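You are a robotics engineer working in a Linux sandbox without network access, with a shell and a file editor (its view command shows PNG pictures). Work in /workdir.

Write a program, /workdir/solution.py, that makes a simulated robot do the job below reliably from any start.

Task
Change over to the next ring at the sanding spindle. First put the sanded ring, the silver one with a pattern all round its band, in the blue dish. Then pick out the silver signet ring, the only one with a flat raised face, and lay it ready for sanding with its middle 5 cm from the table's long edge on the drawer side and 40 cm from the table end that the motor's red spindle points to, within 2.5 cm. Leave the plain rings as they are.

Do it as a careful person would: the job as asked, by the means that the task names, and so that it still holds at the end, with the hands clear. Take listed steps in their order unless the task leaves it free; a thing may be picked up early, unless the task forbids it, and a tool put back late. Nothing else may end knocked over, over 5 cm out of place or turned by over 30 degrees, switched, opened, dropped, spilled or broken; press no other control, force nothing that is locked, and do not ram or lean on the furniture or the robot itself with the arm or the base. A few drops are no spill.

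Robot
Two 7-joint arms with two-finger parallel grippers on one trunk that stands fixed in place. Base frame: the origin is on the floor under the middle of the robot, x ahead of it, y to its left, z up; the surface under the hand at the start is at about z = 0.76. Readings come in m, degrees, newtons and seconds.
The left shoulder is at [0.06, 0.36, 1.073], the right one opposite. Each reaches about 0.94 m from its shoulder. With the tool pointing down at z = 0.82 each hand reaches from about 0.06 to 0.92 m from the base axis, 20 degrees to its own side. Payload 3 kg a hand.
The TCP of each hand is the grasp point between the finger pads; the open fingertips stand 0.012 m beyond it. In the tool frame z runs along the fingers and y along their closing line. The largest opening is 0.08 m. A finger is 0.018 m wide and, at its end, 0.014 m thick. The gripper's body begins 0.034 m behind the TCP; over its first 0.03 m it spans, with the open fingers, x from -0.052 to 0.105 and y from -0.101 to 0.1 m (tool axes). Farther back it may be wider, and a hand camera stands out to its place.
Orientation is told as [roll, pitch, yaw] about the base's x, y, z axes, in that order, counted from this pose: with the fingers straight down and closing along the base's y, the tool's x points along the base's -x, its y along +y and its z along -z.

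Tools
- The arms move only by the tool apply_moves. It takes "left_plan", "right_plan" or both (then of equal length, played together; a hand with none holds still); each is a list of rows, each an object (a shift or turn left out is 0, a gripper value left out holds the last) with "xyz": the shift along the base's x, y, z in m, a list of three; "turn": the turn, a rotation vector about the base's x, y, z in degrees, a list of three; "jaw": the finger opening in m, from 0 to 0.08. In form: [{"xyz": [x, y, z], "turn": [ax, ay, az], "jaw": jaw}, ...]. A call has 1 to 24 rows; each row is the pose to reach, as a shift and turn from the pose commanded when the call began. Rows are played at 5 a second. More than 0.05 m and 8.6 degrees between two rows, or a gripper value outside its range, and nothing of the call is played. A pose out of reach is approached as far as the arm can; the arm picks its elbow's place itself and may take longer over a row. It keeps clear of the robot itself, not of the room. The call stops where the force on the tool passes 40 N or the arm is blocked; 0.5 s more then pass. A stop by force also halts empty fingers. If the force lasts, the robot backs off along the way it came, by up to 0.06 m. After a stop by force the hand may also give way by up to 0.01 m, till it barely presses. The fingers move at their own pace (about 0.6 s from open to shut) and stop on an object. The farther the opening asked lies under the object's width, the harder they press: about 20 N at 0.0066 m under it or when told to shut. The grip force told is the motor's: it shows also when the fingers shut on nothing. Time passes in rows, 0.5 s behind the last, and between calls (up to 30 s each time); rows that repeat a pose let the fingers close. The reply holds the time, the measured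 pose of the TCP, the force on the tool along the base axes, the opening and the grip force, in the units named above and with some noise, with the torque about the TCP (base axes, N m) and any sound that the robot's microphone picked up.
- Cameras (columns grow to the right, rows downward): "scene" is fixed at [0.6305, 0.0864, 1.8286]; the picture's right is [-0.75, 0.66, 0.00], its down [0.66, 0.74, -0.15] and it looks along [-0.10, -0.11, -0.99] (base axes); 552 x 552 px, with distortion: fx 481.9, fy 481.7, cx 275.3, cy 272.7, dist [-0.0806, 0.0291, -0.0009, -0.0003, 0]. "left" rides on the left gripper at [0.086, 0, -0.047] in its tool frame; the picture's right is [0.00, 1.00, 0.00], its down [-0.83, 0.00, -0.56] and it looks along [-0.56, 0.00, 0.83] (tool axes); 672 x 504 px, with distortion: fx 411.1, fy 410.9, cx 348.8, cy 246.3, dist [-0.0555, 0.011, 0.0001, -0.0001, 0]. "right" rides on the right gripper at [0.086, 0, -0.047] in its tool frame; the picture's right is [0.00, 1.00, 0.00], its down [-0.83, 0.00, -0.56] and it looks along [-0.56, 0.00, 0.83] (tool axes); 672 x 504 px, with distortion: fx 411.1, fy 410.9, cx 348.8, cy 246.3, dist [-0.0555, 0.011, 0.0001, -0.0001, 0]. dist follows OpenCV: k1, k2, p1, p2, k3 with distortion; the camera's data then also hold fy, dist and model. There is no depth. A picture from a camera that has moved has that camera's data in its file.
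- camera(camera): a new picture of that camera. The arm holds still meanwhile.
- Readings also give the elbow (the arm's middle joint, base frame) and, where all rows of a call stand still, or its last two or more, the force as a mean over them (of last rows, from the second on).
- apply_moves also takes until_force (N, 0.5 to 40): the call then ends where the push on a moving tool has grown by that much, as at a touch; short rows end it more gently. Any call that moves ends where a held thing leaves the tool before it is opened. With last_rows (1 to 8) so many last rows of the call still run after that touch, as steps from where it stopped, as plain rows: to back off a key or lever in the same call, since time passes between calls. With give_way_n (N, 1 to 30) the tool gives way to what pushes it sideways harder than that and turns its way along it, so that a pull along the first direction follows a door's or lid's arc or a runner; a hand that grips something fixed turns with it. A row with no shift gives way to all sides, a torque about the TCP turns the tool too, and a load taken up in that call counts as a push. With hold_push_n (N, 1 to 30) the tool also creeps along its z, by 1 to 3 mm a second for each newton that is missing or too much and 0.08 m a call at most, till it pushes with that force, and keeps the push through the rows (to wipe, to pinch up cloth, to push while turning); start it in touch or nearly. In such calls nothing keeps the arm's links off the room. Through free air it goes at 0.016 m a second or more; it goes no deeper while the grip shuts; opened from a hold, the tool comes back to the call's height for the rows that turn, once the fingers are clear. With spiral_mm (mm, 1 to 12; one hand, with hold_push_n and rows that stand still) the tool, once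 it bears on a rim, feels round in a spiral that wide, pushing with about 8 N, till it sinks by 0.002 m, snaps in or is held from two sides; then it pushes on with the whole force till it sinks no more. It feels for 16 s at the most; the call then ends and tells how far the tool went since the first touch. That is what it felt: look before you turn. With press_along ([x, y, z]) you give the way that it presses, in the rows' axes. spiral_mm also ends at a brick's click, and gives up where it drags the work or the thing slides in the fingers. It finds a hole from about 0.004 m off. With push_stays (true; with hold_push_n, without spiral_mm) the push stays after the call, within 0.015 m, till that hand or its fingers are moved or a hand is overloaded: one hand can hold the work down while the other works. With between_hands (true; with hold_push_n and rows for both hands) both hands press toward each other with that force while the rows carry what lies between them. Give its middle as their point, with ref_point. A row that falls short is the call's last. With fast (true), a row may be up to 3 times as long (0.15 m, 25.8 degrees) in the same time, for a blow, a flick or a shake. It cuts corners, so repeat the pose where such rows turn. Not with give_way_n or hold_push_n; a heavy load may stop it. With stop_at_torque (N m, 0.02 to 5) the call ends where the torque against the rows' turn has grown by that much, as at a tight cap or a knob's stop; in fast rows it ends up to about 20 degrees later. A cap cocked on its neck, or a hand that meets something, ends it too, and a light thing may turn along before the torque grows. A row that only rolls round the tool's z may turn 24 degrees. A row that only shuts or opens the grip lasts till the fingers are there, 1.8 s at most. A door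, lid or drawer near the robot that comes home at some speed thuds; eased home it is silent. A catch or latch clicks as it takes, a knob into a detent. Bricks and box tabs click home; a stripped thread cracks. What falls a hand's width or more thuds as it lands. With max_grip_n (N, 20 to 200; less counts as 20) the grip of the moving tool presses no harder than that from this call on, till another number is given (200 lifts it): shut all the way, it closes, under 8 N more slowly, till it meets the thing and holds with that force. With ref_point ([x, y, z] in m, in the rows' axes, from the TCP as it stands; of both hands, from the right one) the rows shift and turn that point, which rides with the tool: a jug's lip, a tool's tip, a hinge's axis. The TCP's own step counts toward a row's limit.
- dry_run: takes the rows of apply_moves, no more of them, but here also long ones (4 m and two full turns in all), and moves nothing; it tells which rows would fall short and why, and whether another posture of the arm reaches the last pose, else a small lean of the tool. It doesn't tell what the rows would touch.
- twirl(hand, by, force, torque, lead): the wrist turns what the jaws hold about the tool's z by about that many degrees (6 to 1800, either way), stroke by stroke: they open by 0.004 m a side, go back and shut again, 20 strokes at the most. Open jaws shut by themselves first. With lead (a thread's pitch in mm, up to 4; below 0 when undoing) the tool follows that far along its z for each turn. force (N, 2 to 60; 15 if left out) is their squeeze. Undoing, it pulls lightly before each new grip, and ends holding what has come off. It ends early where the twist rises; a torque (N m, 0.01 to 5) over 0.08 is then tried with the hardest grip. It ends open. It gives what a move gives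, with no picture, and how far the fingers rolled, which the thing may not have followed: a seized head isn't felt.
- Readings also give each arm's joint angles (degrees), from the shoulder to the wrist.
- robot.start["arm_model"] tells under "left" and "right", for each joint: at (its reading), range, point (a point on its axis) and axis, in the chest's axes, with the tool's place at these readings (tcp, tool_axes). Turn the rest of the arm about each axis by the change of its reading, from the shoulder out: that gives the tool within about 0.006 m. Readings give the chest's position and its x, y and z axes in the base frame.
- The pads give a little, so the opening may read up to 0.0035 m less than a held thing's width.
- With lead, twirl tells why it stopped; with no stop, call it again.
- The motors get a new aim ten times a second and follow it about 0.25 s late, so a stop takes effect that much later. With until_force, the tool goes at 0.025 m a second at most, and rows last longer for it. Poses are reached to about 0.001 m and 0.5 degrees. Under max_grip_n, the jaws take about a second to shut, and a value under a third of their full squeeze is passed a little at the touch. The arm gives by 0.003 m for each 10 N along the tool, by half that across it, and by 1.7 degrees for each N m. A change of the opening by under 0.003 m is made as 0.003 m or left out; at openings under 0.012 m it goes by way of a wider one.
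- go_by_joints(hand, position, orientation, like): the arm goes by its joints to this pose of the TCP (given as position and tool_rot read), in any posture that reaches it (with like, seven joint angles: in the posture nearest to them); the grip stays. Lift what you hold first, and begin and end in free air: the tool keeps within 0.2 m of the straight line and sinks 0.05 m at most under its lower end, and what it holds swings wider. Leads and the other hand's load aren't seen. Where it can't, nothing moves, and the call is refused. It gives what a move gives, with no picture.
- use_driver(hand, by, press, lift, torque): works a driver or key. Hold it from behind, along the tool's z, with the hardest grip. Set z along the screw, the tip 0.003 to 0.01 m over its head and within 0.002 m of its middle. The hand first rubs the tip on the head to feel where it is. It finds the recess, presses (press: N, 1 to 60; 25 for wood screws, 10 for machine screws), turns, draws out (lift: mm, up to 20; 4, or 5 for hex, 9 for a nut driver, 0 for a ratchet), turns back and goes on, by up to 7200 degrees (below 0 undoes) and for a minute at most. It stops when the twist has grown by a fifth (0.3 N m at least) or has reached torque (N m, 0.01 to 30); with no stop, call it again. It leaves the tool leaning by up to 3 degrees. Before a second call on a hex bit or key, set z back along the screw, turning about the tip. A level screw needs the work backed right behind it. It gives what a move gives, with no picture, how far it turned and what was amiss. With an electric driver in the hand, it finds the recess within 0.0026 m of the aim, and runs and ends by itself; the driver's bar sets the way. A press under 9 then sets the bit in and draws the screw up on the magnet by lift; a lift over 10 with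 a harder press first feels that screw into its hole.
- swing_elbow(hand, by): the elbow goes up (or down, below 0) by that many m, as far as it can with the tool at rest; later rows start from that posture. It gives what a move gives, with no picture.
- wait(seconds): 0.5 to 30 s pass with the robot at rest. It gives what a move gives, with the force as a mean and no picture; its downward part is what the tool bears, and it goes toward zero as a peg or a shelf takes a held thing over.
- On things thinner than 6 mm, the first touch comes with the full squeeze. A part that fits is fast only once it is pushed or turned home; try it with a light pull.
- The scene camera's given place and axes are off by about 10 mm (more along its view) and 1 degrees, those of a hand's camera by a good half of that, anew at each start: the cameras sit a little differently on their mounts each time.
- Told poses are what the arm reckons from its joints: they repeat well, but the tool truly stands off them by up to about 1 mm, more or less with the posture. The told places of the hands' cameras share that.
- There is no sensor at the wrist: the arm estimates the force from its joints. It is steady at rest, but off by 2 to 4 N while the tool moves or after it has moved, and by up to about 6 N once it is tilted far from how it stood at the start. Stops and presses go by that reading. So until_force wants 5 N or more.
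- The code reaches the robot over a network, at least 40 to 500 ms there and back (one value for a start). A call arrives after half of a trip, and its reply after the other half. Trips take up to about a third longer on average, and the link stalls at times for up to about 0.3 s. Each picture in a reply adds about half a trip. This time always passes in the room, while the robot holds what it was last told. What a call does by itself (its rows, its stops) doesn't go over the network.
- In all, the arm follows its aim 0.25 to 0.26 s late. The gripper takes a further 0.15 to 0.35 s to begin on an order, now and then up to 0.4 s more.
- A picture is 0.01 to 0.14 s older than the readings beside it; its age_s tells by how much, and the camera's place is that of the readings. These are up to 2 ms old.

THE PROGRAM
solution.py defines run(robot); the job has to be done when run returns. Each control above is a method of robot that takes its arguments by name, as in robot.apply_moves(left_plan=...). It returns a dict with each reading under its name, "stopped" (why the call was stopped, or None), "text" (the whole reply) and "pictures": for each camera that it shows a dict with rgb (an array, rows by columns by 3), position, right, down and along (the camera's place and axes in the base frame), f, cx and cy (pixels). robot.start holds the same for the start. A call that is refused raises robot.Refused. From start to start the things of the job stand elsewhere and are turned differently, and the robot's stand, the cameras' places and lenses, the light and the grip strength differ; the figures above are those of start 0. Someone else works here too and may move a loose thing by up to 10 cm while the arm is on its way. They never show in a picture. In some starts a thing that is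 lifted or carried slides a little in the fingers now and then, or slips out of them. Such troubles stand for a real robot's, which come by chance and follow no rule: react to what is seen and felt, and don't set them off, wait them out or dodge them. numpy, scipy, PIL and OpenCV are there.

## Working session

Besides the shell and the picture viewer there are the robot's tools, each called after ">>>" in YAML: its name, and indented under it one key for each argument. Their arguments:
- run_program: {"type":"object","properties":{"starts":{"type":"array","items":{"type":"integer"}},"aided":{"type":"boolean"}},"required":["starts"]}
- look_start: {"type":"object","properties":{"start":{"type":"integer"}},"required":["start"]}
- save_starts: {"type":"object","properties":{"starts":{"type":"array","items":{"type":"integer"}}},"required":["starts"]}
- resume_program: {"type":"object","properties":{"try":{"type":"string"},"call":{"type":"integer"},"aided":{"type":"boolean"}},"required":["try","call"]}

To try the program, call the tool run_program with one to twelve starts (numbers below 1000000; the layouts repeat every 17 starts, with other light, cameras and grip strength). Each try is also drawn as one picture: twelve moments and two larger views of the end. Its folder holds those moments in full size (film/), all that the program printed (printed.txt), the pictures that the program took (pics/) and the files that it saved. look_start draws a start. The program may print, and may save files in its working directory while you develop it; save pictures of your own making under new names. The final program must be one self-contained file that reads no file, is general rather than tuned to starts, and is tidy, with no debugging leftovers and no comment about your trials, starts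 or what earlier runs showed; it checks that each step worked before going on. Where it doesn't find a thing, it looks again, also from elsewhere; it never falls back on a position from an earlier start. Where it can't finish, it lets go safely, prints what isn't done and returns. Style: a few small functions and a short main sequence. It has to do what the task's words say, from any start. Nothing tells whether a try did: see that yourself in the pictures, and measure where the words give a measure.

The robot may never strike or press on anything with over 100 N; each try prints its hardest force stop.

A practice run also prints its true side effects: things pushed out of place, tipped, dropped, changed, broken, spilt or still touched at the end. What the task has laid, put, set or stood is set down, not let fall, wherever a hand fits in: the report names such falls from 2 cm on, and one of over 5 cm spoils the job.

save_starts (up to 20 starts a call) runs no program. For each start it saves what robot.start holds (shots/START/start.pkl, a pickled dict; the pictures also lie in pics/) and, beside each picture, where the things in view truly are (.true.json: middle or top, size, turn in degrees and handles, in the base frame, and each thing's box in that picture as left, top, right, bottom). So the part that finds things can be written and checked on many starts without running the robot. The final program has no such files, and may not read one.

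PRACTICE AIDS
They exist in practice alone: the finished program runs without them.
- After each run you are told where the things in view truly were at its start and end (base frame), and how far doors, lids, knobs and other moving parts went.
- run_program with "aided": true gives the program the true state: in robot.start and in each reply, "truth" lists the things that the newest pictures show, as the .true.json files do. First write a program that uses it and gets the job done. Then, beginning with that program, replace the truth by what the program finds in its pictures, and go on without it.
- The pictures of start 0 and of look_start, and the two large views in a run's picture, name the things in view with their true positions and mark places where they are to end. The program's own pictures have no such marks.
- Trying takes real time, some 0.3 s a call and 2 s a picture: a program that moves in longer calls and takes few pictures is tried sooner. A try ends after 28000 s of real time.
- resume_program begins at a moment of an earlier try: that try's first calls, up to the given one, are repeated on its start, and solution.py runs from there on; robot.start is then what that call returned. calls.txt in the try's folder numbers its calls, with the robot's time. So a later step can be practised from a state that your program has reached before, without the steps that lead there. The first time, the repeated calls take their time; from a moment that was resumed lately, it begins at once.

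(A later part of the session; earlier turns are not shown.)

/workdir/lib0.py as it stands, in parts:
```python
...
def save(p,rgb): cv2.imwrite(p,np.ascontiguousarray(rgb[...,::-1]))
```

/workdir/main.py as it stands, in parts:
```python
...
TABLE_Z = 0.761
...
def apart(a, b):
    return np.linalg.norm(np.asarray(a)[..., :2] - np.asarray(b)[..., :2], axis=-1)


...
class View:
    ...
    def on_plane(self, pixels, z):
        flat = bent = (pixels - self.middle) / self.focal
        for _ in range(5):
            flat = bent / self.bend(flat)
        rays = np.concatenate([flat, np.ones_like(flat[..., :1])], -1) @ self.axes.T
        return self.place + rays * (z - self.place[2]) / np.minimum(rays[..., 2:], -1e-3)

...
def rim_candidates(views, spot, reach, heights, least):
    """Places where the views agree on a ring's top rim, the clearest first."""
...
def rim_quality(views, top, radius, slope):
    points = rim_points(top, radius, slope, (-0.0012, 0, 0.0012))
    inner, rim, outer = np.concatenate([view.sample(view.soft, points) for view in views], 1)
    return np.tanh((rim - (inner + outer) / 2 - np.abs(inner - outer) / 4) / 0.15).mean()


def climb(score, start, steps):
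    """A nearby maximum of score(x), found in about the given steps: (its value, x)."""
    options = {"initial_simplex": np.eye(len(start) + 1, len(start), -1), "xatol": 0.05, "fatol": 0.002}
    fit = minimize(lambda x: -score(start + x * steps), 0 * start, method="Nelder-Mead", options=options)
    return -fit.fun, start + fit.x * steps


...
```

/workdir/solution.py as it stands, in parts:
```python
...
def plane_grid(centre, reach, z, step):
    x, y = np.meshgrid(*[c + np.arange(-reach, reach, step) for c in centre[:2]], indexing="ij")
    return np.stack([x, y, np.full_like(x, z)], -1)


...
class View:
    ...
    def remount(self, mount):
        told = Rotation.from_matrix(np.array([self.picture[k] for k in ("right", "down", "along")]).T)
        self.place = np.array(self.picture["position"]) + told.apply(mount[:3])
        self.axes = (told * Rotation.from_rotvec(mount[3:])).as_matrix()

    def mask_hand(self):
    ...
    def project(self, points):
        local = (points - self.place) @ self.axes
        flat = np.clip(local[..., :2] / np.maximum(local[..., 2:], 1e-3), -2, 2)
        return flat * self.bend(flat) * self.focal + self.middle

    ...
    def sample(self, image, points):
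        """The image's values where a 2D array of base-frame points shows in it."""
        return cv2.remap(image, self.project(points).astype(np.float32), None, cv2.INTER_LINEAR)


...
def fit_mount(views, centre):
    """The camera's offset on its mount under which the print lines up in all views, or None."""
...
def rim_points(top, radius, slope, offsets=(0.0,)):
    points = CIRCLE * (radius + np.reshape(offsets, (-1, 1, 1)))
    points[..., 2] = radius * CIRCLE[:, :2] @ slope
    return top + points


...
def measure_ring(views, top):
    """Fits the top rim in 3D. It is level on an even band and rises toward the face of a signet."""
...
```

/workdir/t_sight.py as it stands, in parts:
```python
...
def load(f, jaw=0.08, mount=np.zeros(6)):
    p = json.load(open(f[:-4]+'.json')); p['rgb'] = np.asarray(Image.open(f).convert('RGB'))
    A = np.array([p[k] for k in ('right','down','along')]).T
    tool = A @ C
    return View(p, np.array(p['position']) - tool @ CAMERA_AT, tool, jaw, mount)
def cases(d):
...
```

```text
start 9007: the program ran to its end; ended at 174 s after 117 calls; force stops 0; side effects: none; picture: runs/021_start9007/film.png
truly, at the start (base frame, m): large patterned polished silver ring middle [0.47, 0.2, 0.767], turned -90.0 degrees; dish for sanded rings middle [0.698, -0.197, 0.769], turned 165.0 degrees; mid-size cast silver signet ring middle [0.697, -0.001, 0.769], turned -140.0 degrees; newspaper before the tray top [0.39, 0.2, 0.762], turned -90.0 degrees; sanding spindle middle [0.461, 0.368, 0.845], turned to 0.0 degrees (shut 0.0, open 360.0); brown wire scrap middle [0.543, 0.209, 0.762], turned -90.0 degrees; small narrow plain cast silver ring middle [0.503, 0.196, 0.765], turned -90.0 degrees; upper newspaper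 sheet middle [0.54, 0.268, 0.761], its own corners [[0.343, 0.435, 0.761], [0.352, 0.091, 0.765], [0.737, 0.1, 0.764], [0.728, 0.445, 0.766]], 100% lying open; red polishing mop middle [0.635, 0.194, 0.769], turned -90.0 degrees; lower newspaper sheet middle [0.542, 0.29, 0.76], its own corners [[0.345, 0.441, 0.76], [0.37, 0.112, 0.76], [0.738, 0.139, 0.761], [0.714, 0.468, 0.761]], 100% lying open; dust tray middle [0.529, 0.329, 0.783], turned -87.0 degrees; mid-size wide plain polished silver ring middle [0.455, 0.157, 0.772], turned -168.0 degrees; mid-size wide plain cast silver ring middle [0.482, 0.137, 0.765], turned -90.0 degrees; mid-size wide plain polished silver ring middle [0.456, 0.143, 0.766], turned 148.0 degrees; wire scrap middle [0.505, 0.378, 0.765], turned -90.0 degrees; small narrow plain cast silver ring middle [0.402, 0.292, 0.764], turned -90.0 degrees
truly, at the end (base frame, m): large patterned polished silver ring middle [0.698, -0.196, 0.771], turned -116.0 degrees; dish for sanded rings middle [0.698, -0.197, 0.769], turned 165.0 degrees; mid-size cast silver signet ring middle [0.401, 0.14, 0.765], turned 132.0 degrees; newspaper before the tray top [0.39, 0.2, 0.762], turned -90.0 degrees; mid-size wide plain polished silver ring middle [0.455, 0.159, 0.772], turned -167.0 degrees; mid-size wide plain polished silver ring middle [0.456, 0.146, 0.766], turned 147.0 degrees; mid-size wide plain cast silver ring middle [0.482, 0.137, 0.765], turned -90.0 degrees; small narrow plain cast silver ring middle [0.503, 0.196, 0.765], turned -90.0 degrees; paint brush middle [0.465, 0.005, 0.768], turned 6.0 degrees; small narrow plain cast silver ring middle [0.402, 0.292, 0.764], turned -90.0 degrees; brown wire scrap middle [0.543, 0.209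, 0.762], turned -90.0 degrees; upper newspaper sheet middle [0.54, 0.268, 0.761], its own corners [[0.343, 0.435, 0.761], [0.352, 0.091, 0.765], [0.737, 0.1, 0.764], [0.728, 0.445, 0.766]], 100% lying open; sanding spindle middle [0.461, 0.368, 0.845], turned to 0.0 degrees (shut 0.0, open 360.0); lower newspaper sheet middle [0.542, 0.29, 0.76], its own corners [[0.345, 0.441, 0.76], [0.37, 0.112, 0.76], [0.738, 0.139, 0.761], [0.714, 0.468, 0.761]], 100% lying open; wire scrap middle [0.45, 0.349, 0.765], turned -90.0 degrees; dust tray middle [0.529, 0.329, 0.783], turned -87.0 degrees
truly, parts that move: sanding spindle turns from 0 (shut) to 360 (open) degrees: 0 at the start, 0 to 0 on the way, 0 at the end; kitchen scale tare button slides from 0 (shut) to 2 (open) mm: -0 at the start, -0 to -0 on the way, -0 at the end
signet ring: the ring does not show where it was; looking again
Done.

start 9008: the program ran to its end; ended at 156 s after 97 calls; force stops 0; side effects: none; picture: runs/021_start9008/film.png
truly, at the start (base frame, m): large patterned polished silver ring middle [0.524, 0.147, 0.767], turned -161.0 degrees; dish for sanded rings middle [0.677, -0.23, 0.769], turned 48.0 degrees; mid-size cast silver signet ring middle [0.647, -0.051, 0.769], turned -140.0 degrees; newspaper before the tray top [0.34, 0.15, 0.762], turned -90.0 degrees; sanding spindle middle [0.411, 0.318, 0.845], turned to 0.0 degrees (shut 0.0, open 360.0); kitchen scale middle [0.44, -0.21, 0.769], turned -94.0 degrees; dust tray middle [0.479, 0.279, 0.783], turned -87.0 degrees; kitchen scale tare button middle [0.35, -0.259, 0.779], slid to -0.0 (shut 0.0, open 0.002); lower newspaper sheet middle [0.492, 0.24, 0.76], its own corners [[0.295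, 0.391, 0.76], [0.319, 0.062, 0.76], [0.688, 0.089, 0.761], [0.664, 0.419, 0.761]], 100% lying open; upper newspaper sheet middle [0.49, 0.218, 0.761], its own corners [[0.293, 0.385, 0.761], [0.302, 0.041, 0.765], [0.687, 0.05, 0.764], [0.678, 0.395, 0.766]], 100% lying open; red polishing mop middle [0.585, 0.144, 0.769], turned -90.0 degrees; brown wire scrap middle [0.493, 0.159, 0.762], turned -90.0 degrees; small narrow plain cast silver ring middle [0.453, 0.146, 0.765], turned -90.0 degrees; large wide plain cast silver ring middle [0.652, -0.083, 0.769], turned -73.0 degrees; mid-size wide plain polished silver ring middle [0.405, 0.109, 0.772], turned -167.0 degrees; mid-size wide plain cast silver ring middle [0.432, 0.087, 0.765], turned -90.0 degrees
truly, at the end (base frame, m): large patterned polished silver ring middle [0.673, -0.227, 0.771], turned 67.0 degrees; dish for sanded rings middle [0.677, -0.23, 0.769], turned 48.0 degrees; mid-size cast silver signet ring middle [0.351, 0.091, 0.765], turned 136.0 degrees; newspaper before the tray top [0.34, 0.15, 0.762], turned -90.0 degrees; mid-size wide plain polished silver ring middle [0.405, 0.109, 0.772], turned -167.0 degrees; mid-size wide plain polished silver ring middle [0.406, 0.097, 0.766], turned 147.0 degrees; mid-size wide plain cast silver ring middle [0.432, 0.087, 0.765], turned -90.0 degrees; small narrow plain cast silver ring middle [0.453, 0.146, 0.765], turned -90.0 degrees; paint brush middle [0.415, -0.045, 0.768], turned 6.0 degrees; small narrow plain cast silver ring middle [0.352, 0.242, 0.764], turned -90.0 degrees; brown wire scrap middle [0.493, 0.159, 0.762], turned -90.0 degrees; upper newspaper sheet middle [0.49, 0.218, 0.761], its own corners [[0.293, 0.385, 0.761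], [0.302, 0.041, 0.765], [0.687, 0.05, 0.764], [0.678, 0.395, 0.766]], 100% lying open; sanding spindle middle [0.411, 0.318, 0.845], turned to 0.0 degrees (shut 0.0, open 360.0); lower newspaper sheet middle [0.492, 0.24, 0.76], its own corners [[0.295, 0.391, 0.76], [0.319, 0.062, 0.76], [0.688, 0.089, 0.761], [0.664, 0.419, 0.761]], 100% lying open; wire scrap middle [0.4, 0.299, 0.765], turned -90.0 degrees; dust tray middle [0.479, 0.279, 0.783], turned -87.0 degrees
truly, parts that move: sanding spindle turns from 0 (shut) to 360 (open) degrees: 0 at the start, 0 to 0 on the way, 0 at the end; kitchen scale tare button slides from 0 (shut) to 2 (open) mm: -0 at the start, -0 to -0 on the way, -0 at the end
Done.

start 9009: the program ran to its end; ended at 168 s after 103 calls; force stops 0; side effects: none; picture: runs/021_start9009/film.png
truly, at the start (base frame, m): large patterned polished silver ring middle [0.47, 0.1, 0.767], turned -90.0 degrees; dish for sanded rings middle [0.735, -0.251, 0.769], turned -170.0 degrees; mid-size cast silver signet ring middle [0.697, -0.101, 0.769], turned -140.0 degrees; newspaper before the tray top [0.39, 0.1, 0.762], turned -90.0 degrees; red polishing mop middle [0.635, 0.094, 0.769], turned -90.0 degrees; sanding spindle middle [0.461, 0.268, 0.845], turned to 0.0 degrees (shut 0.0, open 360.0); upper newspaper sheet middle [0.54, 0.168, 0.761], its own corners [[0.343, 0.335, 0.761], [0.352, -0.009, 0.765], [0.737, 0.0, 0.764], [0.728, 0.345, 0.766]], 100% lying open; lower newspaper sheet middle [0.542, 0.19, 0.76], its own corners [[0.345, 0.341, 0.76], [0.369, 0.012, 0.76], [0.738, 0.039, 0.761], [0.714, 0.368, 0.761]], 100% lying open; dust tray middle [0.529, 0.229, 0.783], turned -87.0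 degrees; kitchen scale middle [0.49, -0.26, 0.769], turned -94.0 degrees; kitchen scale tare button middle [0.4, -0.309, 0.779], slid to -0.0 (shut 0.0, open 0.002); small narrow plain cast silver ring middle [0.503, 0.096, 0.765], turned -90.0 degrees; wire scrap middle [0.505, 0.278, 0.765], turned -90.0 degrees; mid-size wide plain cast silver ring middle [0.482, 0.037, 0.765], turned -90.0 degrees; mid-size wide plain polished silver ring middle [0.455, 0.057, 0.772], turned -168.0 degrees; small narrow plain cast silver ring middle [0.696, -0.068, 0.768], turned 153.0 degrees
truly, at the end (base frame, m): large patterned polished silver ring middle [0.736, -0.25, 0.771], turned -116.0 degrees; dish for sanded rings middle [0.735, -0.251, 0.769], turned -170.0 degrees; mid-size cast silver signet ring middle [0.401, 0.044, 0.765], turned 130.0 degrees; newspaper before the tray top [0.39, 0.1, 0.762], turned -90.0 degrees; mid-size wide plain polished silver ring middle [0.455, 0.059, 0.772], turned -167.0 degrees; mid-size wide plain polished silver ring middle [0.456, 0.046, 0.766], turned 147.0 degrees; mid-size wide plain cast silver ring middle [0.482, 0.037, 0.765], turned -90.0 degrees; paint brush middle [0.465, -0.095, 0.768], turned 6.0 degrees; small narrow plain cast silver ring middle [0.503, 0.096, 0.765], turned -90.0 degrees; small narrow plain cast silver ring middle [0.402, 0.192, 0.764], turned -90.0 degrees; brown wire scrap middle [0.543, 0.109, 0.762], turned -90.0 degrees; upper newspaper sheet middle [0.54, 0.168, 0.761], its own corners [[0.343, 0.335, 0.761], [0.352, -0.009, 0.765], [0.737, 0.0, 0.764], [0.728, 0.345, 0.766]], 100% lying open; sanding spindle middle [0.461, 0.268, 0.845], turned to 0.0 degrees (shut 0.0, open 360.0); lower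 newspaper sheet middle [0.542, 0.19, 0.76], its own corners [[0.345, 0.341, 0.76], [0.369, 0.012, 0.76], [0.738, 0.039, 0.761], [0.714, 0.368, 0.761]], 100% lying open; dust tray middle [0.529, 0.229, 0.783], turned -87.0 degrees; red polishing mop middle [0.635, 0.094, 0.769], turned -90.0 degrees
truly, parts that move: sanding spindle turns from 0 (shut) to 360 (open) degrees: 0 at the start, 0 to 0 on the way, 0 at the end; kitchen scale tare button slides from 0 (shut) to 2 (open) mm: -0 at the start, -0 to -0 on the way, -0 at the end
Done.

start 9010: the program ran to its end; ended at 151 s after 96 calls; force stops 0; side effects: none; picture: runs/021_start9010/film.png
truly, at the start (base frame, m): large patterned polished silver ring middle [0.502, 0.209, 0.767], turned 131.0 degrees; dish for sanded rings middle [0.819, -0.163, 0.769], turned -35.0 degrees; mid-size cast silver signet ring middle [0.747, -0.001, 0.769], turned -140.0 degrees; newspaper before the tray top [0.44, 0.2, 0.762], turned -90.0 degrees; sanding spindle middle [0.511, 0.368, 0.845], turned to 0.0 degrees (shut 0.0, open 360.0); kitchen scale middle [0.54, -0.16, 0.769], turned -94.0 degrees; kitchen scale tare button middle [0.45, -0.209, 0.779], slid to -0.0 (shut 0.0, open 0.002); mid-size wide plain polished silver ring middle [0.505, 0.159, 0.772], turned -166.0 degrees; small narrow plain cast silver ring middle [0.553, 0.196, 0.765], turned -90.0 degrees; mid-size wide plain polished silver ring middle [0.506, 0.146, 0.766], turned 147.0 degrees; mid-size wide plain cast silver ring middle [0.532, 0.137, 0.765], turned -90.0 degrees; brown wire scrap middle [0.593, 0.209, 0.762], turned -90.0 degrees; brown wire scrap middle [0.495, 0.307, 0.765], turned -90.0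 degrees; upper newspaper sheet middle [0.59, 0.268, 0.761], its own corners [[0.393, 0.435, 0.761], [0.402, 0.091, 0.765], [0.787, 0.1, 0.764], [0.778, 0.445, 0.766]], 100% lying open; small narrow plain cast silver ring middle [0.452, 0.292, 0.764], turned -90.0 degrees; dust tray middle [0.579, 0.329, 0.783], turned -87.0 degrees
truly, at the end (base frame, m): large patterned polished silver ring middle [0.82, -0.163, 0.771], turned 68.0 degrees; dish for sanded rings middle [0.819, -0.163, 0.769], turned -35.0 degrees; mid-size cast silver signet ring middle [0.45, 0.14, 0.765], turned 131.0 degrees; newspaper before the tray top [0.44, 0.2, 0.762], turned -90.0 degrees; mid-size wide plain polished silver ring middle [0.505, 0.159, 0.772], turned -166.0 degrees; mid-size wide plain polished silver ring middle [0.506, 0.146, 0.766], turned 147.0 degrees; mid-size wide plain cast silver ring middle [0.532, 0.137, 0.765], turned -90.0 degrees; paint brush middle [0.515, 0.005, 0.768], turned 6.0 degrees; small narrow plain cast silver ring middle [0.553, 0.196, 0.765], turned -90.0 degrees; small narrow plain cast silver ring middle [0.452, 0.292, 0.764], turned -90.0 degrees; brown wire scrap middle [0.593, 0.209, 0.762], turned -90.0 degrees; brown wire scrap middle [0.495, 0.307, 0.765], turned -90.0 degrees; upper newspaper sheet middle [0.59, 0.268, 0.761], its own corners [[0.393, 0.435, 0.761], [0.402, 0.091, 0.765], [0.787, 0.1, 0.764], [0.778, 0.445, 0.766]], 100% lying open; sanding spindle middle [0.511, 0.368, 0.845], turned to 0.0 degrees (shut 0.0, open 360.0); lower newspaper sheet middle [0.592, 0.29, 0.76], its own corners [[0.395, 0.441, 0.76], [0.42, 0.112, 0.76], [0.788, 0.139, 0.761], [0.764, 0.468, 0.761]], 100% lying open; wire scrap middle [0.5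, 0.348, 0.765], turned -90.0 degrees
truly, parts that move: sanding spindle turns from 0 (shut) to 360 (open) degrees: 0 at the start, 0 to 0 on the way, 0 at the end; kitchen scale tare button slides from 0 (shut) to 2 (open) mm: -0 at the start, -0 to -0 on the way, -0 at the end; motor switch turns from 0 (shut) to 50 (open) degrees: 0 at the start, 0 to 0 on the way, 0 at the end
Done.

start 9011: the program ran to its end; ended at 192 s after 97 calls; force stops 0; side effects: none; picture: runs/021_start9011/film.png
truly, at the start (base frame, m): large patterned polished silver ring middle [0.406, 0.153, 0.767], turned 5.0 degrees; dish for sanded rings middle [0.68, -0.268, 0.769], turned -174.0 degrees; mid-size cast silver signet ring middle [0.647, -0.051, 0.769], turned -140.0 degrees; newspaper before the tray top [0.34, 0.15, 0.762], turned -90.0 degrees; kitchen scale middle [0.44, -0.21, 0.769], turned -94.0 degrees; sanding spindle middle [0.411, 0.318, 0.845], turned to 0.0 degrees (shut 0.0, open 360.0); red polishing mop middle [0.585, 0.144, 0.769], turned -90.0 degrees; dust tray middle [0.479, 0.279, 0.783], turned -87.0 degrees; lower newspaper sheet middle [0.492, 0.24, 0.76], its own corners [[0.295, 0.391, 0.76], [0.32, 0.062, 0.76], [0.688, 0.089, 0.761], [0.664, 0.418, 0.761]], 100% lying open; upper newspaper sheet middle [0.49, 0.218, 0.761], its own corners [[0.293, 0.385, 0.761], [0.302, 0.041, 0.765], [0.687, 0.05, 0.764], [0.678, 0.395, 0.766]], 100% lying open; large wide plain cast silver ring middle [0.652, -0.083, 0.769], turned -73.0 degrees; kitchen scale tare button middle [0.35, -0.259, 0.779], slid to -0.0 (shut 0.0, open 0.002); casting dish middle [0.665, -0.05, 0.769], turned -86.0 degrees; small narrow plain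 cast silver ring middle [0.453, 0.146, 0.765], turned -90.0 degrees; small narrow plain cast silver ring middle [0.646, -0.018, 0.768], turned 153.0 degrees; paint brush middle [0.415, -0.045, 0.768], turned 6.0 degrees
truly, at the end (base frame, m): large patterned polished silver ring middle [0.682, -0.267, 0.771], turned -106.0 degrees; dish for sanded rings middle [0.68, -0.268, 0.769], turned -174.0 degrees; mid-size cast silver signet ring middle [0.349, 0.088, 0.765], turned -148.0 degrees; newspaper before the tray top [0.34, 0.15, 0.762], turned -90.0 degrees; mid-size wide plain polished silver ring middle [0.405, 0.109, 0.772], turned -167.0 degrees; mid-size wide plain polished silver ring middle [0.406, 0.097, 0.766], turned 147.0 degrees; mid-size wide plain cast silver ring middle [0.432, 0.087, 0.765], turned -90.0 degrees; small narrow plain cast silver ring middle [0.453, 0.146, 0.765], turned -90.0 degrees; paint brush middle [0.415, -0.045, 0.768], turned 6.0 degrees; small narrow plain cast silver ring middle [0.352, 0.242, 0.764], turned -90.0 degrees; brown wire scrap middle [0.493, 0.159, 0.762], turned -90.0 degrees; upper newspaper sheet middle [0.49, 0.218, 0.761], its own corners [[0.293, 0.385, 0.761], [0.302, 0.041, 0.766], [0.687, 0.05, 0.764], [0.678, 0.395, 0.766]], 100% lying open; sanding spindle middle [0.411, 0.318, 0.845], turned to 0.0 degrees (shut 0.0, open 360.0); lower newspaper sheet middle [0.492, 0.24, 0.76], its own corners [[0.295, 0.391, 0.76], [0.32, 0.062, 0.76], [0.688, 0.089, 0.761], [0.664, 0.418, 0.761]], 100% lying open; wire scrap middle [0.4, 0.299, 0.765], turned -90.0 degrees; dust tray middle [0.479, 0.279, 0.783], turned -87.0 degrees
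truly, parts that move: sanding spindle turns from 0 (shut) to 360 (open) degrees: 0 at the start, 0 to 0 on the way, 0 at the end; kitchen scale tare button slides from 0 (shut) to 2 (open) mm: -0 at the start, -0 to -0 on the way, -0 at the end
Done.
```

```bash
cd /workdir && cat > t_sight3.py <<'EOF'
from t_sight import *
out=[]
for d in sorted(glob.glob('runs/021_*'))[int(sys.argv[1])::2]:
    for f, view, ring in cases(d):
        out.append((f,view,ring))
        if ring.radius>0.0111: continue
        tops = rim_candidates([view], ring.top, 0.012, ring.top[2:], 0.25)
        fits = [climb(lambda xy: rim_quality([view], np.r_[xy, ring.top[2]], ring.radius, ring.slope), top[:2], 0.001) for top in [ring.top] + tops[:1]]
        cs = view.tool[:,0]
        print(f[5:], [(round(float(q),2), round(float(1e3*apart(xy,ring.top)),1)) for q,xy in fits], 'yaw %.0f tilt %.0f'%((np.degrees(np.arctan2(-cs[1],-cs[0]))+100)%360-100, np.degrees(np.arcsin(cs[2]))), np.round(ring.top,4), round(ring.radius,4), np.round(ring.slope,2), round(ring.quality,2), flush=True)
pickle.dump(out, open('/tmp/sightb%s.pkl'%sys.argv[1],'wb'))
EOF
(OMP_NUM_THREADS=1 python3 t_sight3.py 0 > /tmp/s0.txt 2>&1 &  OMP_NUM_THREADS=1 python3 t_sight3.py 1 > /tmp/s1.txt 2>&1; wait); cat /tmp/s0.txt /tmp/s1.txt | sort
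python3 - <<'EOF'
from t_sight import *
for d in ('runs/021_start9001','runs/021_start9007'):
    print(d)
    for f in sorted(glob.glob(d+'/pics/*_right.png'))[1:]:
        v=load(f); print(f[-13:-10], np.round(v.on_plane(v.middle,TABLE_Z)[:2],2), round(v.tcp[2],2), end=' | ')
    print()
EOF
```

```text
021_start7015/pics/096_right.png [(0.49, 0.9), (0.03, 9.4)] yaw 132 tilt -0 [ 0.647  -0.0492  0.7719] 0.0106 [-0.14 -0.12] 0.56
021_start9001/pics/103_right.png [(0.6, 0.4), (0.16, 7.8)] yaw 60 tilt 0 [ 0.6475 -0.0009  0.7746] 0.0107 [-0.15 -0.14] 0.65
021_start9002/pics/105_right.png [(0.57, 0.2), (0.57, 0.2)] yaw 56 tilt -0 [ 0.7487 -0.1013  0.7737] 0.0106 [-0.16 -0.13] 0.77
021_start9003/pics/095_right.png [(0.36, 1.0), (0.05, 13.1)] yaw 136 tilt -14 [ 0.6493 -0.0523  0.7727] 0.0107 [-0.16 -0.14] 0.85
021_start9004/pics/100_right.png [(0.29, 0.7), (0.06, 13.5)] yaw 136 tilt -14 [ 0.6484 -0.0514  0.7735] 0.0107 [-0.16 -0.14] 0.81
021_start9005/pics/095_right.png [(0.67, 0.2), (0.67, 0.2)] yaw 48 tilt -0 [ 7.486e-01 -2.000e-04  7.735e-01] 0.0106 [-0.14 -0.13] 0.71
021_start9006/pics/095_right.png [(0.41, 0.6), (0.03, 12.7)] yaw 136 tilt -14 [ 6.486e-01 -3.000e-04  7.734e-01] 0.0107 [-0.15 -0.14] 0.66
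021_start9007/pics/095_right.png [(0.09, 0.9), (0.12, 12.8)] yaw 132 tilt -14 [ 0.6978 -0.0012  0.7723] 0.0106 [-0.15 -0.12] 0.65
021_start9007/pics/117_right.png [(0.26, 1.1), (0.14, 9.3)] yaw 132 tilt 0 [ 0.6976 -0.0012  0.7726] 0.0106 [-0.16 -0.13] 0.74
021_start9008/pics/094_right.png [(0.53, 0.8), (-0.02, 9.6)] yaw 128 tilt -7 [ 0.6471 -0.0499  0.7729] 0.0107 [-0.15 -0.13] 0.64
021_start9009/pics/101_right.png [(0.14, 1.2), (0.03, 14.0)] yaw 132 tilt -14 [ 0.6981 -0.1001  0.7737] 0.0106 [-0.15 -0.15] 0.61
021_start9010/pics/092_right.png [(0.48, 0.3), (0.09, 10.7)] yaw 132 tilt -7 [ 0.7477 -0.0015  0.7743] 0.0106 [-0.14 -0.13] 0.61
021_start9011/pics/097_right.png [(0.58, 0.2), (0.58, 0.2)] yaw 52 tilt -0 [ 0.6483 -0.0514  0.7729] 0.0107 [-0.14 -0.14] 0.6
runs/021_start9001
003 [ 0.72 -0.15] 1.01 | 006 [ 0.47 -0.24] 1.1 | 008 [ 0.55 -0.08] 1.09 | 011 [0.5  0.08] 1.06 | 013 [0.57 0.17] 0.91 | 016 [0.57 0.17] 0.92 | 018 [0.57 0.17] 0.91 | 021 [0.43 0.24] 0.99 | 023 [0.4  0.21] 0.99 | 025 [0.4  0.27] 0.99 | 028 [0.43 0.14] 0.86 | 030 [0.43 0.14] 0.86 | 033 [0.43 0.14] 0.85 | 036 [0.39 0.2 ] 0.87 | 038 [0.38 0.2 ] 0.85 | 041 [0.38 0.2 ] 0.85 | 043 [0.38 0.2 ] 0.88 | 046 [0.36 0.18] 0.88 | 048 [0.36 0.22] 0.88 | 052 [0.38 0.19] 0.82 | 062 [ 0.68 -0.19] 0.81 | 073 [ 0.69 -0.19] 0.86 | 076 [ 0.68 -0.19] 0.86 | 078 [ 0.68 -0.19] 0.85 | 081 [0.35 0.14] 0.9 | 083 [0.33 0.12] 0.9 | 085 [0.33 0.16] 0.9 | 088 [ 0.65 -0.  ] 0.86 | 090 [ 0.65 -0.  ] 0.85 | 092 [ 0.65 -0.  ] 0.85 | 095 [ 0.65 -0.  ] 0.88 | 097 [ 0.63 -0.02] 0.88 | 099 [0.63 0.02] 0.88 | 103 [ 0.64 -0.01] 0.82 | 119 [0.35 0.14] 0.85 | 121 [0.35 0.14] 0.86 | 123 [0.35 0.14] 0.86 | 126 [ 0.72 -0.15] 1.01 | 128 [ 0.47 -0.24] 1.1 | 130 [ 0.55 -0.08] 1.09 | 132 [0.5  0.08] 1.06 | 135 [0.43 0.14] 0.86 | 137 [0.43 0.14] 0.86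 | 139 [0.43 0.14] 0.86 | 142 [0.35 0.14] 0.86 | 144 [0.35 0.14] 0.85 | 146 [0.35 0.14] 0.85 | 
runs/021_start9007
003 [ 0.72 -0.15] 1.01 | 006 [ 0.47 -0.24] 1.1 | 008 [ 0.55 -0.08] 1.09 | 011 [0.5  0.08] 1.06 | 013 [0.46 0.19] 0.91 | 016 [0.46 0.2 ] 0.92 | 018 [0.46 0.2 ] 0.91 | 021 [0.48 0.24] 0.99 | 023 [0.45 0.21] 0.99 | 025 [0.45 0.27] 0.99 | 028 [0.47 0.2 ] 0.89 | 030 [0.47 0.2 ] 0.87 | 032 [0.47 0.2 ] 0.86 | 035 [0.47 0.2 ] 0.88 | 037 [0.45 0.18] 0.88 | 039 [0.45 0.22] 0.88 | 043 [0.45 0.19] 0.82 | 054 [ 0.68 -0.2 ] 0.81 | 065 [ 0.67 -0.2 ] 0.86 | 068 [ 0.67 -0.2 ] 0.86 | 070 [ 0.67 -0.2 ] 0.85 | 073 [0.4  0.14] 0.9 | 075 [0.38 0.12] 0.9 | 077 [0.38 0.16] 0.9 | 080 [ 0.71 -0.03] 0.86 | 082 [ 0.7  -0.03] 0.85 | 084 [ 0.7  -0.03] 0.86 | 087 [ 0.7 -0. ] 0.88 | 089 [ 0.68 -0.02] 0.88 | 091 [0.68 0.02] 0.88 | 095 [ 0.71 -0.01] 0.82 | 102 [ 0.7 -0. ] 0.86 | 104 [ 0.7 -0. ] 0.86 | 106 [ 0.7 -0. ] 0.85 | 109 [ 0.7 -0. ] 0.88 | 111 [ 0.68 -0.02] 0.88 | 113 [0.68 0.02] 0.88 | 117 [ 0.71 -0.01] 0.82 | 132 [0.4  0.14] 0.86 | 135 [0.4  0.14] 0.86 | 137 [0.4  0.14] 0.85 | 
```

```bash
cd /workdir && cat > t_insp.py <<'EOF'
from t_sight import *
def yawtilt(v):
    cs=v.tool[:,0]; return (np.degrees(np.arctan2(-cs[1],-cs[0]))+100)%360-100, np.degrees(np.arcsin(cs[2]))
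if __name__=='__main__':
    out=[]
    for d in sorted(sum([glob.glob('runs/%s_*' % k) for k in ('012','019','020','021')], []))[int(sys.argv[1])::2]:
        fs = sorted(glob.glob(d+'/pics/*_right.png'))[1:]
        V = [load(f) for f in fs]
        mount = fit_mount(V[3:7], V[4].on_plane(V[4].middle, TABLE_Z))
        if mount is None: print('nomount', d); continue
        for v in V: v.remount(mount); v.mask_hand()
        for i in range(7,len(V)-2):
            if all(abs(yawtilt(V[i+k])[0]-y)<2 and abs(yawtilt(V[i+k])[1])<2 for k,y in enumerate((-10,35,80))):
                ins=V[i:i+3]; spot=ins[1].on_plane(ins[1].middle, TABLE_Z)
                tops = rim_candidates(ins, spot, 0.10, TABLE_Z + np.arange(0.005, 0.034, 0.001), 0.2)
                rings=[measure_ring(ins,t) for t in tops[:12]]
                out.append((d, fs[i:i+3], mount, spot, rings))
    pickle.dump(out, open('/tmp/insp%s.pkl'%sys.argv[1],'wb'))
EOF
time (OMP_NUM_THREADS=1 python3 t_insp.py 0 &  OMP_NUM_THREADS=1 python3 t_insp.py 1; wait)
python3 - <<'EOF'
import pickle, numpy as np
from PIL import Image
from solution import *
S=[]
for k in ('sight0','sight1','sightb0','sightb1'): S+=pickle.load(open('/tmp/%s.pkl'%k,'rb'))
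want=['021_start9007/pics/095','021_start9009/pics/101','020_start7015/pics/103','021_start9007/pics/117']
im=Image.new('RGB',(1280,320))
for i,w in enumerate(want):
    f,v,r=[s for s in S if w in s[0]][0]
    c=v.project(r.top).astype(int)
    im.paste(Image.fromarray(v.rgb).crop((c[0]-64,c[1]-64,c[0]+64,c[1]+64)).resize((320,320),Image.BICUBIC),(i*320,0))
im.save('viz/dull.png')
EOF
```

```text
real	2m16.755s
user	4m18.846s
sys	0m1.178s
```

View /workdir/viz/dull.png

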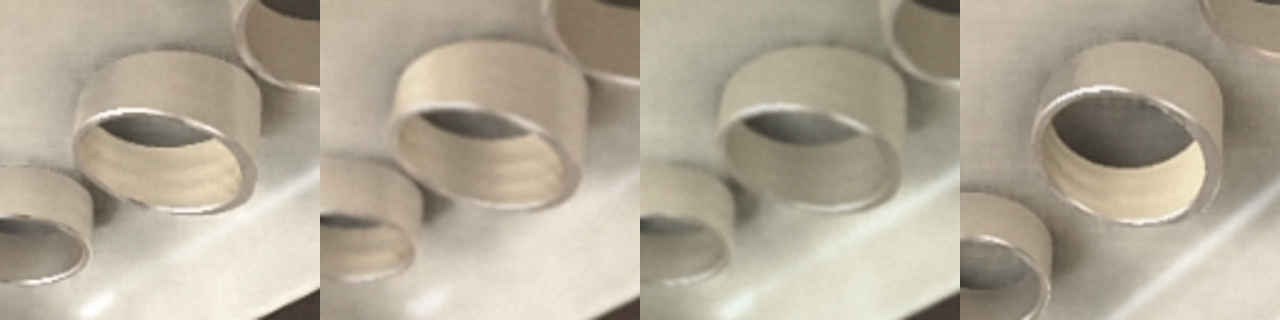

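```bash
cd /workdir && cat > t_sight4.py <<'EOF'
import pickle, numpy as np, sys
from solution import *
S=[]
for k in ('sight0','sight1','sightb0','sightb1'): S+=pickle.load(open('/tmp/%s.pkl'%k,'rb'))
rng = np.random.default_rng(0)
def field2(view, b, reg, b2):
    image = cv2.GaussianBlur(view.soft, (0, 0), b)
    slope = (cv2.Sobel(image, cv2.CV_32F, 1, 0) + 1j * cv2.Sobel(image, cv2.CV_32F, 0, 1)) / 8
    field = slope ** 2 / (np.abs(slope) ** 2 + reg) * view.clear
    return cv2.GaussianBlur(np.dstack([field.real, field.imag, np.abs(field)]).astype(np.float32), (0, 0), b2)
def follow(view, field, rims):
    course = np.diff(view.project(rims), axis=1) @ [1, 1j]
    edges = view.sample(field, (rims[:, 1:] + rims[:, :-1]) / 2)[..., :2] @ [1, 1j]
    return -(edges * np.conj(course) / course).real
def ev(view, field, ring, reach=0.012):
    tops = plane_grid(ring.top, reach, ring.top[2], 0.0005).reshape(-1,3)
    rims = rim_points(tops[:,None], ring.radius, ring.slope)
    s = follow(view, field, rims).mean(1)
    return s.max(), tops[s.argmax()]
for par in [(1.0,0.003,1.5),(1.0,0.0003,1.5),(1.0,0.0001,1.5),(0.7,0.0003,2.0),(1.0,0.0001,2.5)]:
    T={'sanded':[], 'signet':[]}; N={'sanded':[], 'signet':[]}
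    for f, view, ring in S:
        k = 'sanded' if ring.radius>0.0111 else 'signet'
        field = field2(view,*par)
        q,top = ev(view, field, ring); T[k].append((q,1e3*apart(top,ring.top)))
        for _ in range(6):
            a = rng.uniform(0, 6.283); o = rng.uniform(0.008, 0.05)*np.array([np.cos(a), np.sin(a), 0])
            r = ring._replace(top=ring.top+o)
            if view.sample(view.clear, rim_points(r.top, 0.013, (0,0))).mean() < 0.9: continue
            q,t = ev(view, field, r)
            if apart(t,top)>0.003: N[k].append((q if apart(t,r.top)<0.006 else 0,1e3*apart(t,top)))
    print(par)
    for k in T:
        t, n = np.array(T[k]), np.array(N[k])
        print(' ',k, len(t),'true q', np.round(np.percentile(t[:,0],[0,10,50]),2), 'shift', np.round(np.percentile(t[:,1],[50,90,100]),1), len(n), 'null', np.round(np.percentile(n[:,0],[50,90,95,99,100]),2))
EOF
python3 t_sight4.py
python3 - <<'EOF'
import pickle, numpy as np, re
from solution import *
I=pickle.load(open('/tmp/insp0.pkl','rb'))+pickle.load(open('/tmp/insp1.pkl','rb'))
sig=[];oth=[]
for d,fs,m,spot,rings in I:
    for r in rings:
        s=np.hypot(*r.slope)
        near=apart(r.top,spot)
        row=(round(float(r.quality),2),round(float(s),2),round(float(r.radius*1e3),1),round(float(near*1e3)),np.round(r.top,3).tolist(),d[-4:],fs[0][-13:-10])
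        x,y=r.top[:2]
        atdish=abs((x-0.647+0.025)%0.05-0.025)<0.005 and abs((y+0.001+0.025)%0.05-0.025)<0.005 and x>0.63 and -0.11<y<0.01 and r.top[2]<0.777
        atspot=abs((x-0.35+0.025)%0.05-0.025)<0.007 and abs((y-0.04+0.025)%0.05-0.025)<0.007 and x<0.46 and 0.03<y<0.15 and int(fs[0][-13:-10])>100 and near<0.02
        (sig if (atdish or atspot) and 0.0102<r.radius<0.0111 and r.quality>0.3 else oth).append(row)
print(len(I),len(sig),'signet q',np.percentile([s[0] for s in sig],[0,5,10,25,50]),'slope',np.percentile([s[1] for s in sig],[0,5,50,95,100]),'rad',np.percentile([s[2] for s in sig],[0,5,50,95,100]))
for s in sorted(sig)[:10]: print(s)
o=[r for r in oth if 0.077<r[1]<0.33]
print('others with a signet-like slope',len(o),'of',len(oth))
for s in sorted(o)[::-1][:16]: print(s)
EOF
```

```text
(1.0, 0.003, 1.5)
  sanded 41 true q [0.43 0.49 0.6 ] shift [1.  1.6 2.7] 176 null [0.   0.12 0.16 0.25 0.32]
  signet 43 true q [0.28 0.3  0.33] shift [1.  1.4 1.8] 194 null [0.   0.05 0.16 0.37 0.47]
(1.0, 0.0003, 1.5)
  sanded 41 true q [0.59 0.64 0.76] shift [1.  1.5 2.1] 145 null [0.   0.23 0.25 0.29 0.31]
  signet 43 true q [0.5  0.51 0.56] shift [1.  1.4 1.8] 187 null [0.   0.   0.17 0.57 0.61]
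(1.0, 0.0001, 1.5)
  sanded 41 true q [0.61 0.67 0.79] shift [0.7 1.5 2.1] 167 null [0.   0.22 0.28 0.32 0.33]
  signet 43 true q [0.56 0.58 0.61] shift [0.7 1.1 1.6] 193 null [0.   0.1  0.24 0.63 0.69]
(0.7, 0.0003, 2.0)
  sanded 41 true q [0.55 0.61 0.71] shift [0.5 1.1 1.6] 170 null [0.   0.19 0.23 0.3  0.34]
  signet 43 true q [0.48 0.5  0.53] shift [0.7 1.1 1.4] 198 null [0.   0.   0.22 0.53 0.62]
(1.0, 0.0001, 2.5)
  sanded 41 true q [0.54 0.58 0.68] shift [0.5 1.1 1.6] 168 null [0.   0.19 0.26 0.38 0.38]
  signet 43 true q [0.47 0.48 0.52] shift [ 0.7  1.1 12.3] 191 null [0.   0.16 0.27 0.45 0.51]
179 71 signet q [0.47  0.515 0.56  0.625 0.68 ] slope [0.04 0.19 0.2  0.22 0.22] rad [10.5 10.6 10.6 10.7 10.8]
(0.47, 0.19, 10.6, 34, [0.749, -0.101, 0.774], '9002', '083')
(0.47, 0.2, 10.6, 35, [0.699, -0.05, 0.774], '7007', '077')
(0.5, 0.2, 10.7, 30, [0.699, -0.1, 0.773], '9009', '079')
(0.51, 0.2, 10.6, 31, [0.698, -0.051, 0.773], '7011', '078')
(0.52, 0.19, 10.7, 37, [0.748, -0.0, 0.774], '7016', '084')
(0.55, 0.19, 10.7, 33, [0.647, -0.049, 0.773], '7015', '081')
(0.55, 0.19, 10.8, 31, [0.698, -0.1, 0.772], '5002', '078')
(0.56, 0.19, 10.6, 35, [0.647, -0.049, 0.772], '7015', '081')
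(0.56, 0.2, 10.7, 40, [0.699, -0.051, 0.773], '5001', '079')
(0.58, 0.2, 10.7, 32, [0.648, -0.05, 0.773], '7002', '080')
others with a signet-like slope 810 of 1636
(0.98, 0.21, 10.7, 26, [0.354, 0.141, 0.77], '9006', '111')
(0.98, 0.21, 10.7, 21, [0.401, 0.039, 0.771], '7006', '113')
(0.97, 0.22, 10.7, 21, [0.451, 0.138, 0.771], '9010', '108')
(0.97, 0.22, 10.6, 29, [0.352, 0.088, 0.77], '9003', '112')
(0.97, 0.21, 10.7, 28, [0.351, 0.139, 0.77], '5011', '110')
(0.97, 0.21, 10.6, 34, [0.449, 0.041, 0.77], '7013', '110')
(0.97, 0.21, 10.6, 28, [0.349, 0.088, 0.771], '7014', '112')
(0.97, 0.21, 10.6, 27, [0.35, 0.091, 0.771], '7009', '111')
(0.96, 0.22, 10.6, 24, [0.354, 0.141, 0.771], '7017', '113')
(0.96, 0.21, 10.6, 31, [0.451, 0.041, 0.769], '5007', '108')
(0.95, 0.21, 10.7, 21, [0.351, 0.09, 0.771], '7005', '110')
(0.95, 0.21, 10.6, 39, [0.4, 0.142, 0.771], '5012', '109')
(0.95, 0.21, 10.6, 35, [0.351, 0.091, 0.771], '5008', '110')
(0.95, 0.21, 10.6, 28, [0.451, 0.143, 0.77], '5010', '111')
(0.95, 0.21, 10.6, 27, [0.4, 0.042, 0.77], '5002', '116')
(0.95, 0.21, 10.6, 27, [0.35, 0.091, 0.77], '7002', '111')
```

```bash
cd /workdir && cat > t_insp2.py <<'EOF'
import pickle, numpy as np, re
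from solution import *
I=pickle.load(open('/tmp/insp0.pkl','rb'))+pickle.load(open('/tmp/insp1.pkl','rb'))
sig=[];oth=[];pat=[]
for d,fs,m,spot,rings in I:
    for r in rings:
        s=np.hypot(*r.slope)
        near=apart(r.top,spot)
        row=(round(float(r.quality),2),round(float(s),2),round(float(r.radius*1e3),1),round(float(near*1e3)),np.round(r.top,3).tolist(),d[-4:],fs[0][-13:-10],round(float(r.pattern),3))
        x,y=r.top[:2]
        atdish=abs((x-0.647+0.025)%0.05-0.025)<0.005 and abs((y+0.001+0.025)%0.05-0.025)<0.005 and x>0.63 and -0.11<y<0.01 and r.top[2]<0.777
        atspot=abs((x-0.35+0.025)%0.05-0.025)<0.007 and abs((y-0.04+0.025)%0.05-0.025)<0.007 and x<0.46 and 0.03<y<0.15 and int(fs[0][-13:-10])>100 and near<0.045 and abs(r.top[2]-0.7705)<0.003
        (sig if (atdish or atspot) and 0.0102<r.radius<0.0111 and r.quality>0.3 else oth).append(row)
        if r.radius>0.0111 and r.quality>0.42: pat.append((row[-1],)+row[:-1])
print(len(sig),'signet: lowest slopes'); 
for s in sorted(sig,key=lambda s:s[1])[:4]: print(s)
o=[r for r in oth if 0.077<r[1]<0.33]
print('others with a signet-like slope')
for s in sorted(o)[::-1][:14]: print(s)
print('with tight slope and radius')
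for s in sorted(r for r in o if 0.13<r[1]<0.3 and 10.2<r[2]<11.1)[::-1][:6]: print(s)
print('pattern of large rings', np.round(np.sort([p[0] for p in pat]),3)[::3])
print([p for p in sorted(pat) if 0.035<p[0]<0.075])
print('quality of patterned', np.percentile([p[1] for p in pat if p[0]>0.055],[0,5,50]), 'radius', np.percentile([p[3] for p in pat if p[0]>0.055],[0,5,50,100]))
print('9001 at the end', [r for r in sig+oth if r[5]=='9001' and int(r[6])>110 and r[0]>0.4])
EOF
python3 t_insp2.py
```

```text
93 signet: lowest slopes
(0.69, 0.04, 10.7, 18, [0.406, 0.146, 0.772], '9001', '135', 0.008)
(0.71, 0.19, 10.6, 5, [0.397, 0.091, 0.77], '5005', '110', 0.012)
(0.63, 0.19, 10.7, 33, [0.748, -0.1, 0.772], '5007', '077', 0.007)
(0.65, 0.19, 10.6, 35, [0.698, -0.0, 0.772], '7001', '079', 0.008)
others with a signet-like slope
(0.85, 0.18, 10.7, 75, [0.348, 0.139, 0.77], '9001', '135', 0.009)
(0.61, 0.08, 10.8, 57, [0.507, 0.144, 0.771], '7016', '029', 0.023)
(0.56, 0.11, 9.2, 83, [0.445, 0.078, 0.793], '5008', '029', 0.049)
(0.47, 0.1, 10.9, 105, [0.532, 0.137, 0.77], '5010', '111', 0.036)
(0.47, 0.09, 9.6, 104, [0.443, 0.081, 0.791], '7009', '029', 0.057)
(0.42, 0.14, 10.2, 74, [0.583, 0.146, 0.779], '7014', '028', 0.015)
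(0.41, 0.14, 11.0, 80, [0.685, 0.093, 0.778], '5007', '028', 0.015)
(0.41, 0.11, 10.4, 80, [0.682, 0.096, 0.778], '7013', '028', 0.02)
(0.37, 0.28, 11.0, 103, [0.803, -0.222, 0.778], '5007', '077', 0.098)
(0.37, 0.09, 10.1, 11, [0.375, 0.203, 0.79], '7012', '035', 0.123)
(0.36, 0.32, 10.7, 94, [0.8, 0.054, 0.78], '9005', '080', 0.014)
(0.36, 0.21, 10.4, 80, [0.543, 0.029, 0.793], '5007', '028', 0.061)
(0.36, 0.1, 10.2, 8, [0.372, 0.202, 0.792], '5006', '035', 0.135)
(0.35, 0.32, 10.1, 90, [0.753, 0.004, 0.78], '7007', '077', 0.013)
with tight slope and radius
(0.85, 0.18, 10.7, 75, [0.348, 0.139, 0.77], '9001', '135', 0.009)
(0.41, 0.14, 11.0, 80, [0.685, 0.093, 0.778], '5007', '028', 0.015)
(0.37, 0.28, 11.0, 103, [0.803, -0.222, 0.778], '5007', '077', 0.098)
(0.36, 0.21, 10.4, 80, [0.543, 0.029, 0.793], '5007', '028', 0.061)
(0.34, 0.29, 10.3, 100, [0.7, 0.005, 0.78], '5008', '079', 0.015)
(0.34, 0.25, 10.7, 99, [0.75, -0.048, 0.778], '7010', '081', 0.013)
pattern of large rings [0.005 0.005 0.006 0.006 0.006 0.007 0.007 0.007 0.008 0.008 0.009 0.01
 0.01  0.013 0.014 0.018 0.022 0.099 0.105 0.107 0.109 0.11  0.112 0.115
 0.118 0.12  0.12  0.123 0.124 0.126 0.127 0.128 0.129 0.13  0.132 0.133
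 0.135 0.135 0.137 0.141 0.142 0.144 0.147 0.151 0.155 0.169]
[]
quality of patterned [0.82   0.8425 0.98  ] radius [11.2   11.225 11.4   11.5  ]
9001 at the end [(0.96, 0.21, 10.7, 8, [0.349, 0.139, 0.771], '9001', '119', 0.008), (0.69, 0.04, 10.7, 18, [0.406, 0.146, 0.772], '9001', '135', 0.008), (0.95, 0.21, 10.6, 10, [0.349, 0.139, 0.771], '9001', '142', 0.01), (0.91, 0.01, 10.9, 91, [0.432, 0.137, 0.771], '9001', '119', 0.048), (0.64, 0.01, 10.8, 65, [0.407, 0.147, 0.772], '9001', '119', 0.013), (0.95, 0.01, 10.9, 9, [0.432, 0.136, 0.771], '9001', '135', 0.01), (0.85, 0.18, 10.7, 75, [0.348, 0.139, 0.77], '9001', '135', 0.009), (0.85, 0.01, 9.9, 65, [0.453, 0.196, 0.77], '9001', '135', 0.009), (0.9, 0.01, 10.9, 92, [0.432, 0.136, 0.772], '9001', '142', 0.046), (0.64, 0.04, 10.7, 67, [0.406, 0.147, 0.772], '9001', '142', 0.011)]
```

```bash
cd /workdir && cat > t_9001.py <<'EOF'
from t_sight import *
I=pickle.load(open('/tmp/insp0.pkl','rb'))+pickle.load(open('/tmp/insp1.pkl','rb'))
d,fs,m,spot,rings=[i for i in I if i[0].endswith('9001') and '119' in i[1][0]][0]
ins=[load(f,0.08,m) for f in fs]
print(np.round(spot,3))
for sp in (spot, spot+[0.003,0.002,0], spot+[-0.004,0.003,0], np.array([0.349,0.139,0.89])):
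    tops = rim_candidates(ins, sp, 0.10, TABLE_Z + np.arange(0.005, 0.034, 0.001), 0.3)
    print(len(tops), [(np.round(t,3).tolist(), round(float(r.quality),2), round(float(np.hypot(*r.slope)),2)) for t in tops[:10] for r in [measure_ring(ins,t)] if apart(t,spot)<0.03])
tops = rim_candidates(ins, spot, 0.10, TABLE_Z + np.arange(0.005, 0.034, 0.001), 0.2)
print([np.round(t,3).tolist() for t in tops[:12]])
# the candidate score of the true signet in all inspections
sc=[]
for d,fs,m,spot,rings in I:
    for r in rings:
        s=np.hypot(*r.slope)
        if 0.16<s<0.25 and 0.0104<r.radius<0.011 and r.quality>0.45 and apart(r.top,spot)<0.045:
            ins=[load(f,0.08,m) for f in fs]
            for least in (0.5,0.4,0.35,0.3,0.27,0.24,0.2):
                tops = rim_candidates(ins, r.top, 0.012, TABLE_Z + np.arange(0.005, 0.034, 0.001), least)
                if any(apart(t,r.top)<0.005 for t in tops): break
            sc.append((least, 'dish' if r.top[0]>0.6 else 'spot', [i for i,q in enumerate(rings) if q is r][0])); break
from collections import Counter
print(sorted(Counter(s[:2] for s in sc).items())); print('rank',sorted(Counter(s[2] for s in sc).items()))
EOF
python3 t_9001.py
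```

```text
[0.342 0.142 0.761]
3 [([0.35, 0.139, 0.771], 0.96, 0.21)]
4 [([0.35, 0.139, 0.771], 0.96, 0.21)]
3 [([0.35, 0.139, 0.771], 0.96, 0.21)]
4 [([0.349, 0.139, 0.772], 0.96, 0.2)]
[[0.432, 0.136, 0.772], [0.407, 0.147, 0.772], [0.35, 0.139, 0.771], [0.441, 0.189, 0.778], [0.414, 0.12, 0.793], [0.408, 0.129, 0.79], [0.38, 0.149, 0.794], [0.346, 0.213, 0.794], [0.349, 0.238, 0.768], [0.389, 0.199, 0.767], [0.418, 0.175, 0.794], [0.385, 0.161, 0.772]]
[((0.3, 'dish'), 3), ((0.35, 'dish'), 30), ((0.35, 'spot'), 17), ((0.4, 'dish'), 17), ((0.4, 'spot'), 25)]
rank [(1, 11), (2, 74), (3, 6), (4, 1)]
```

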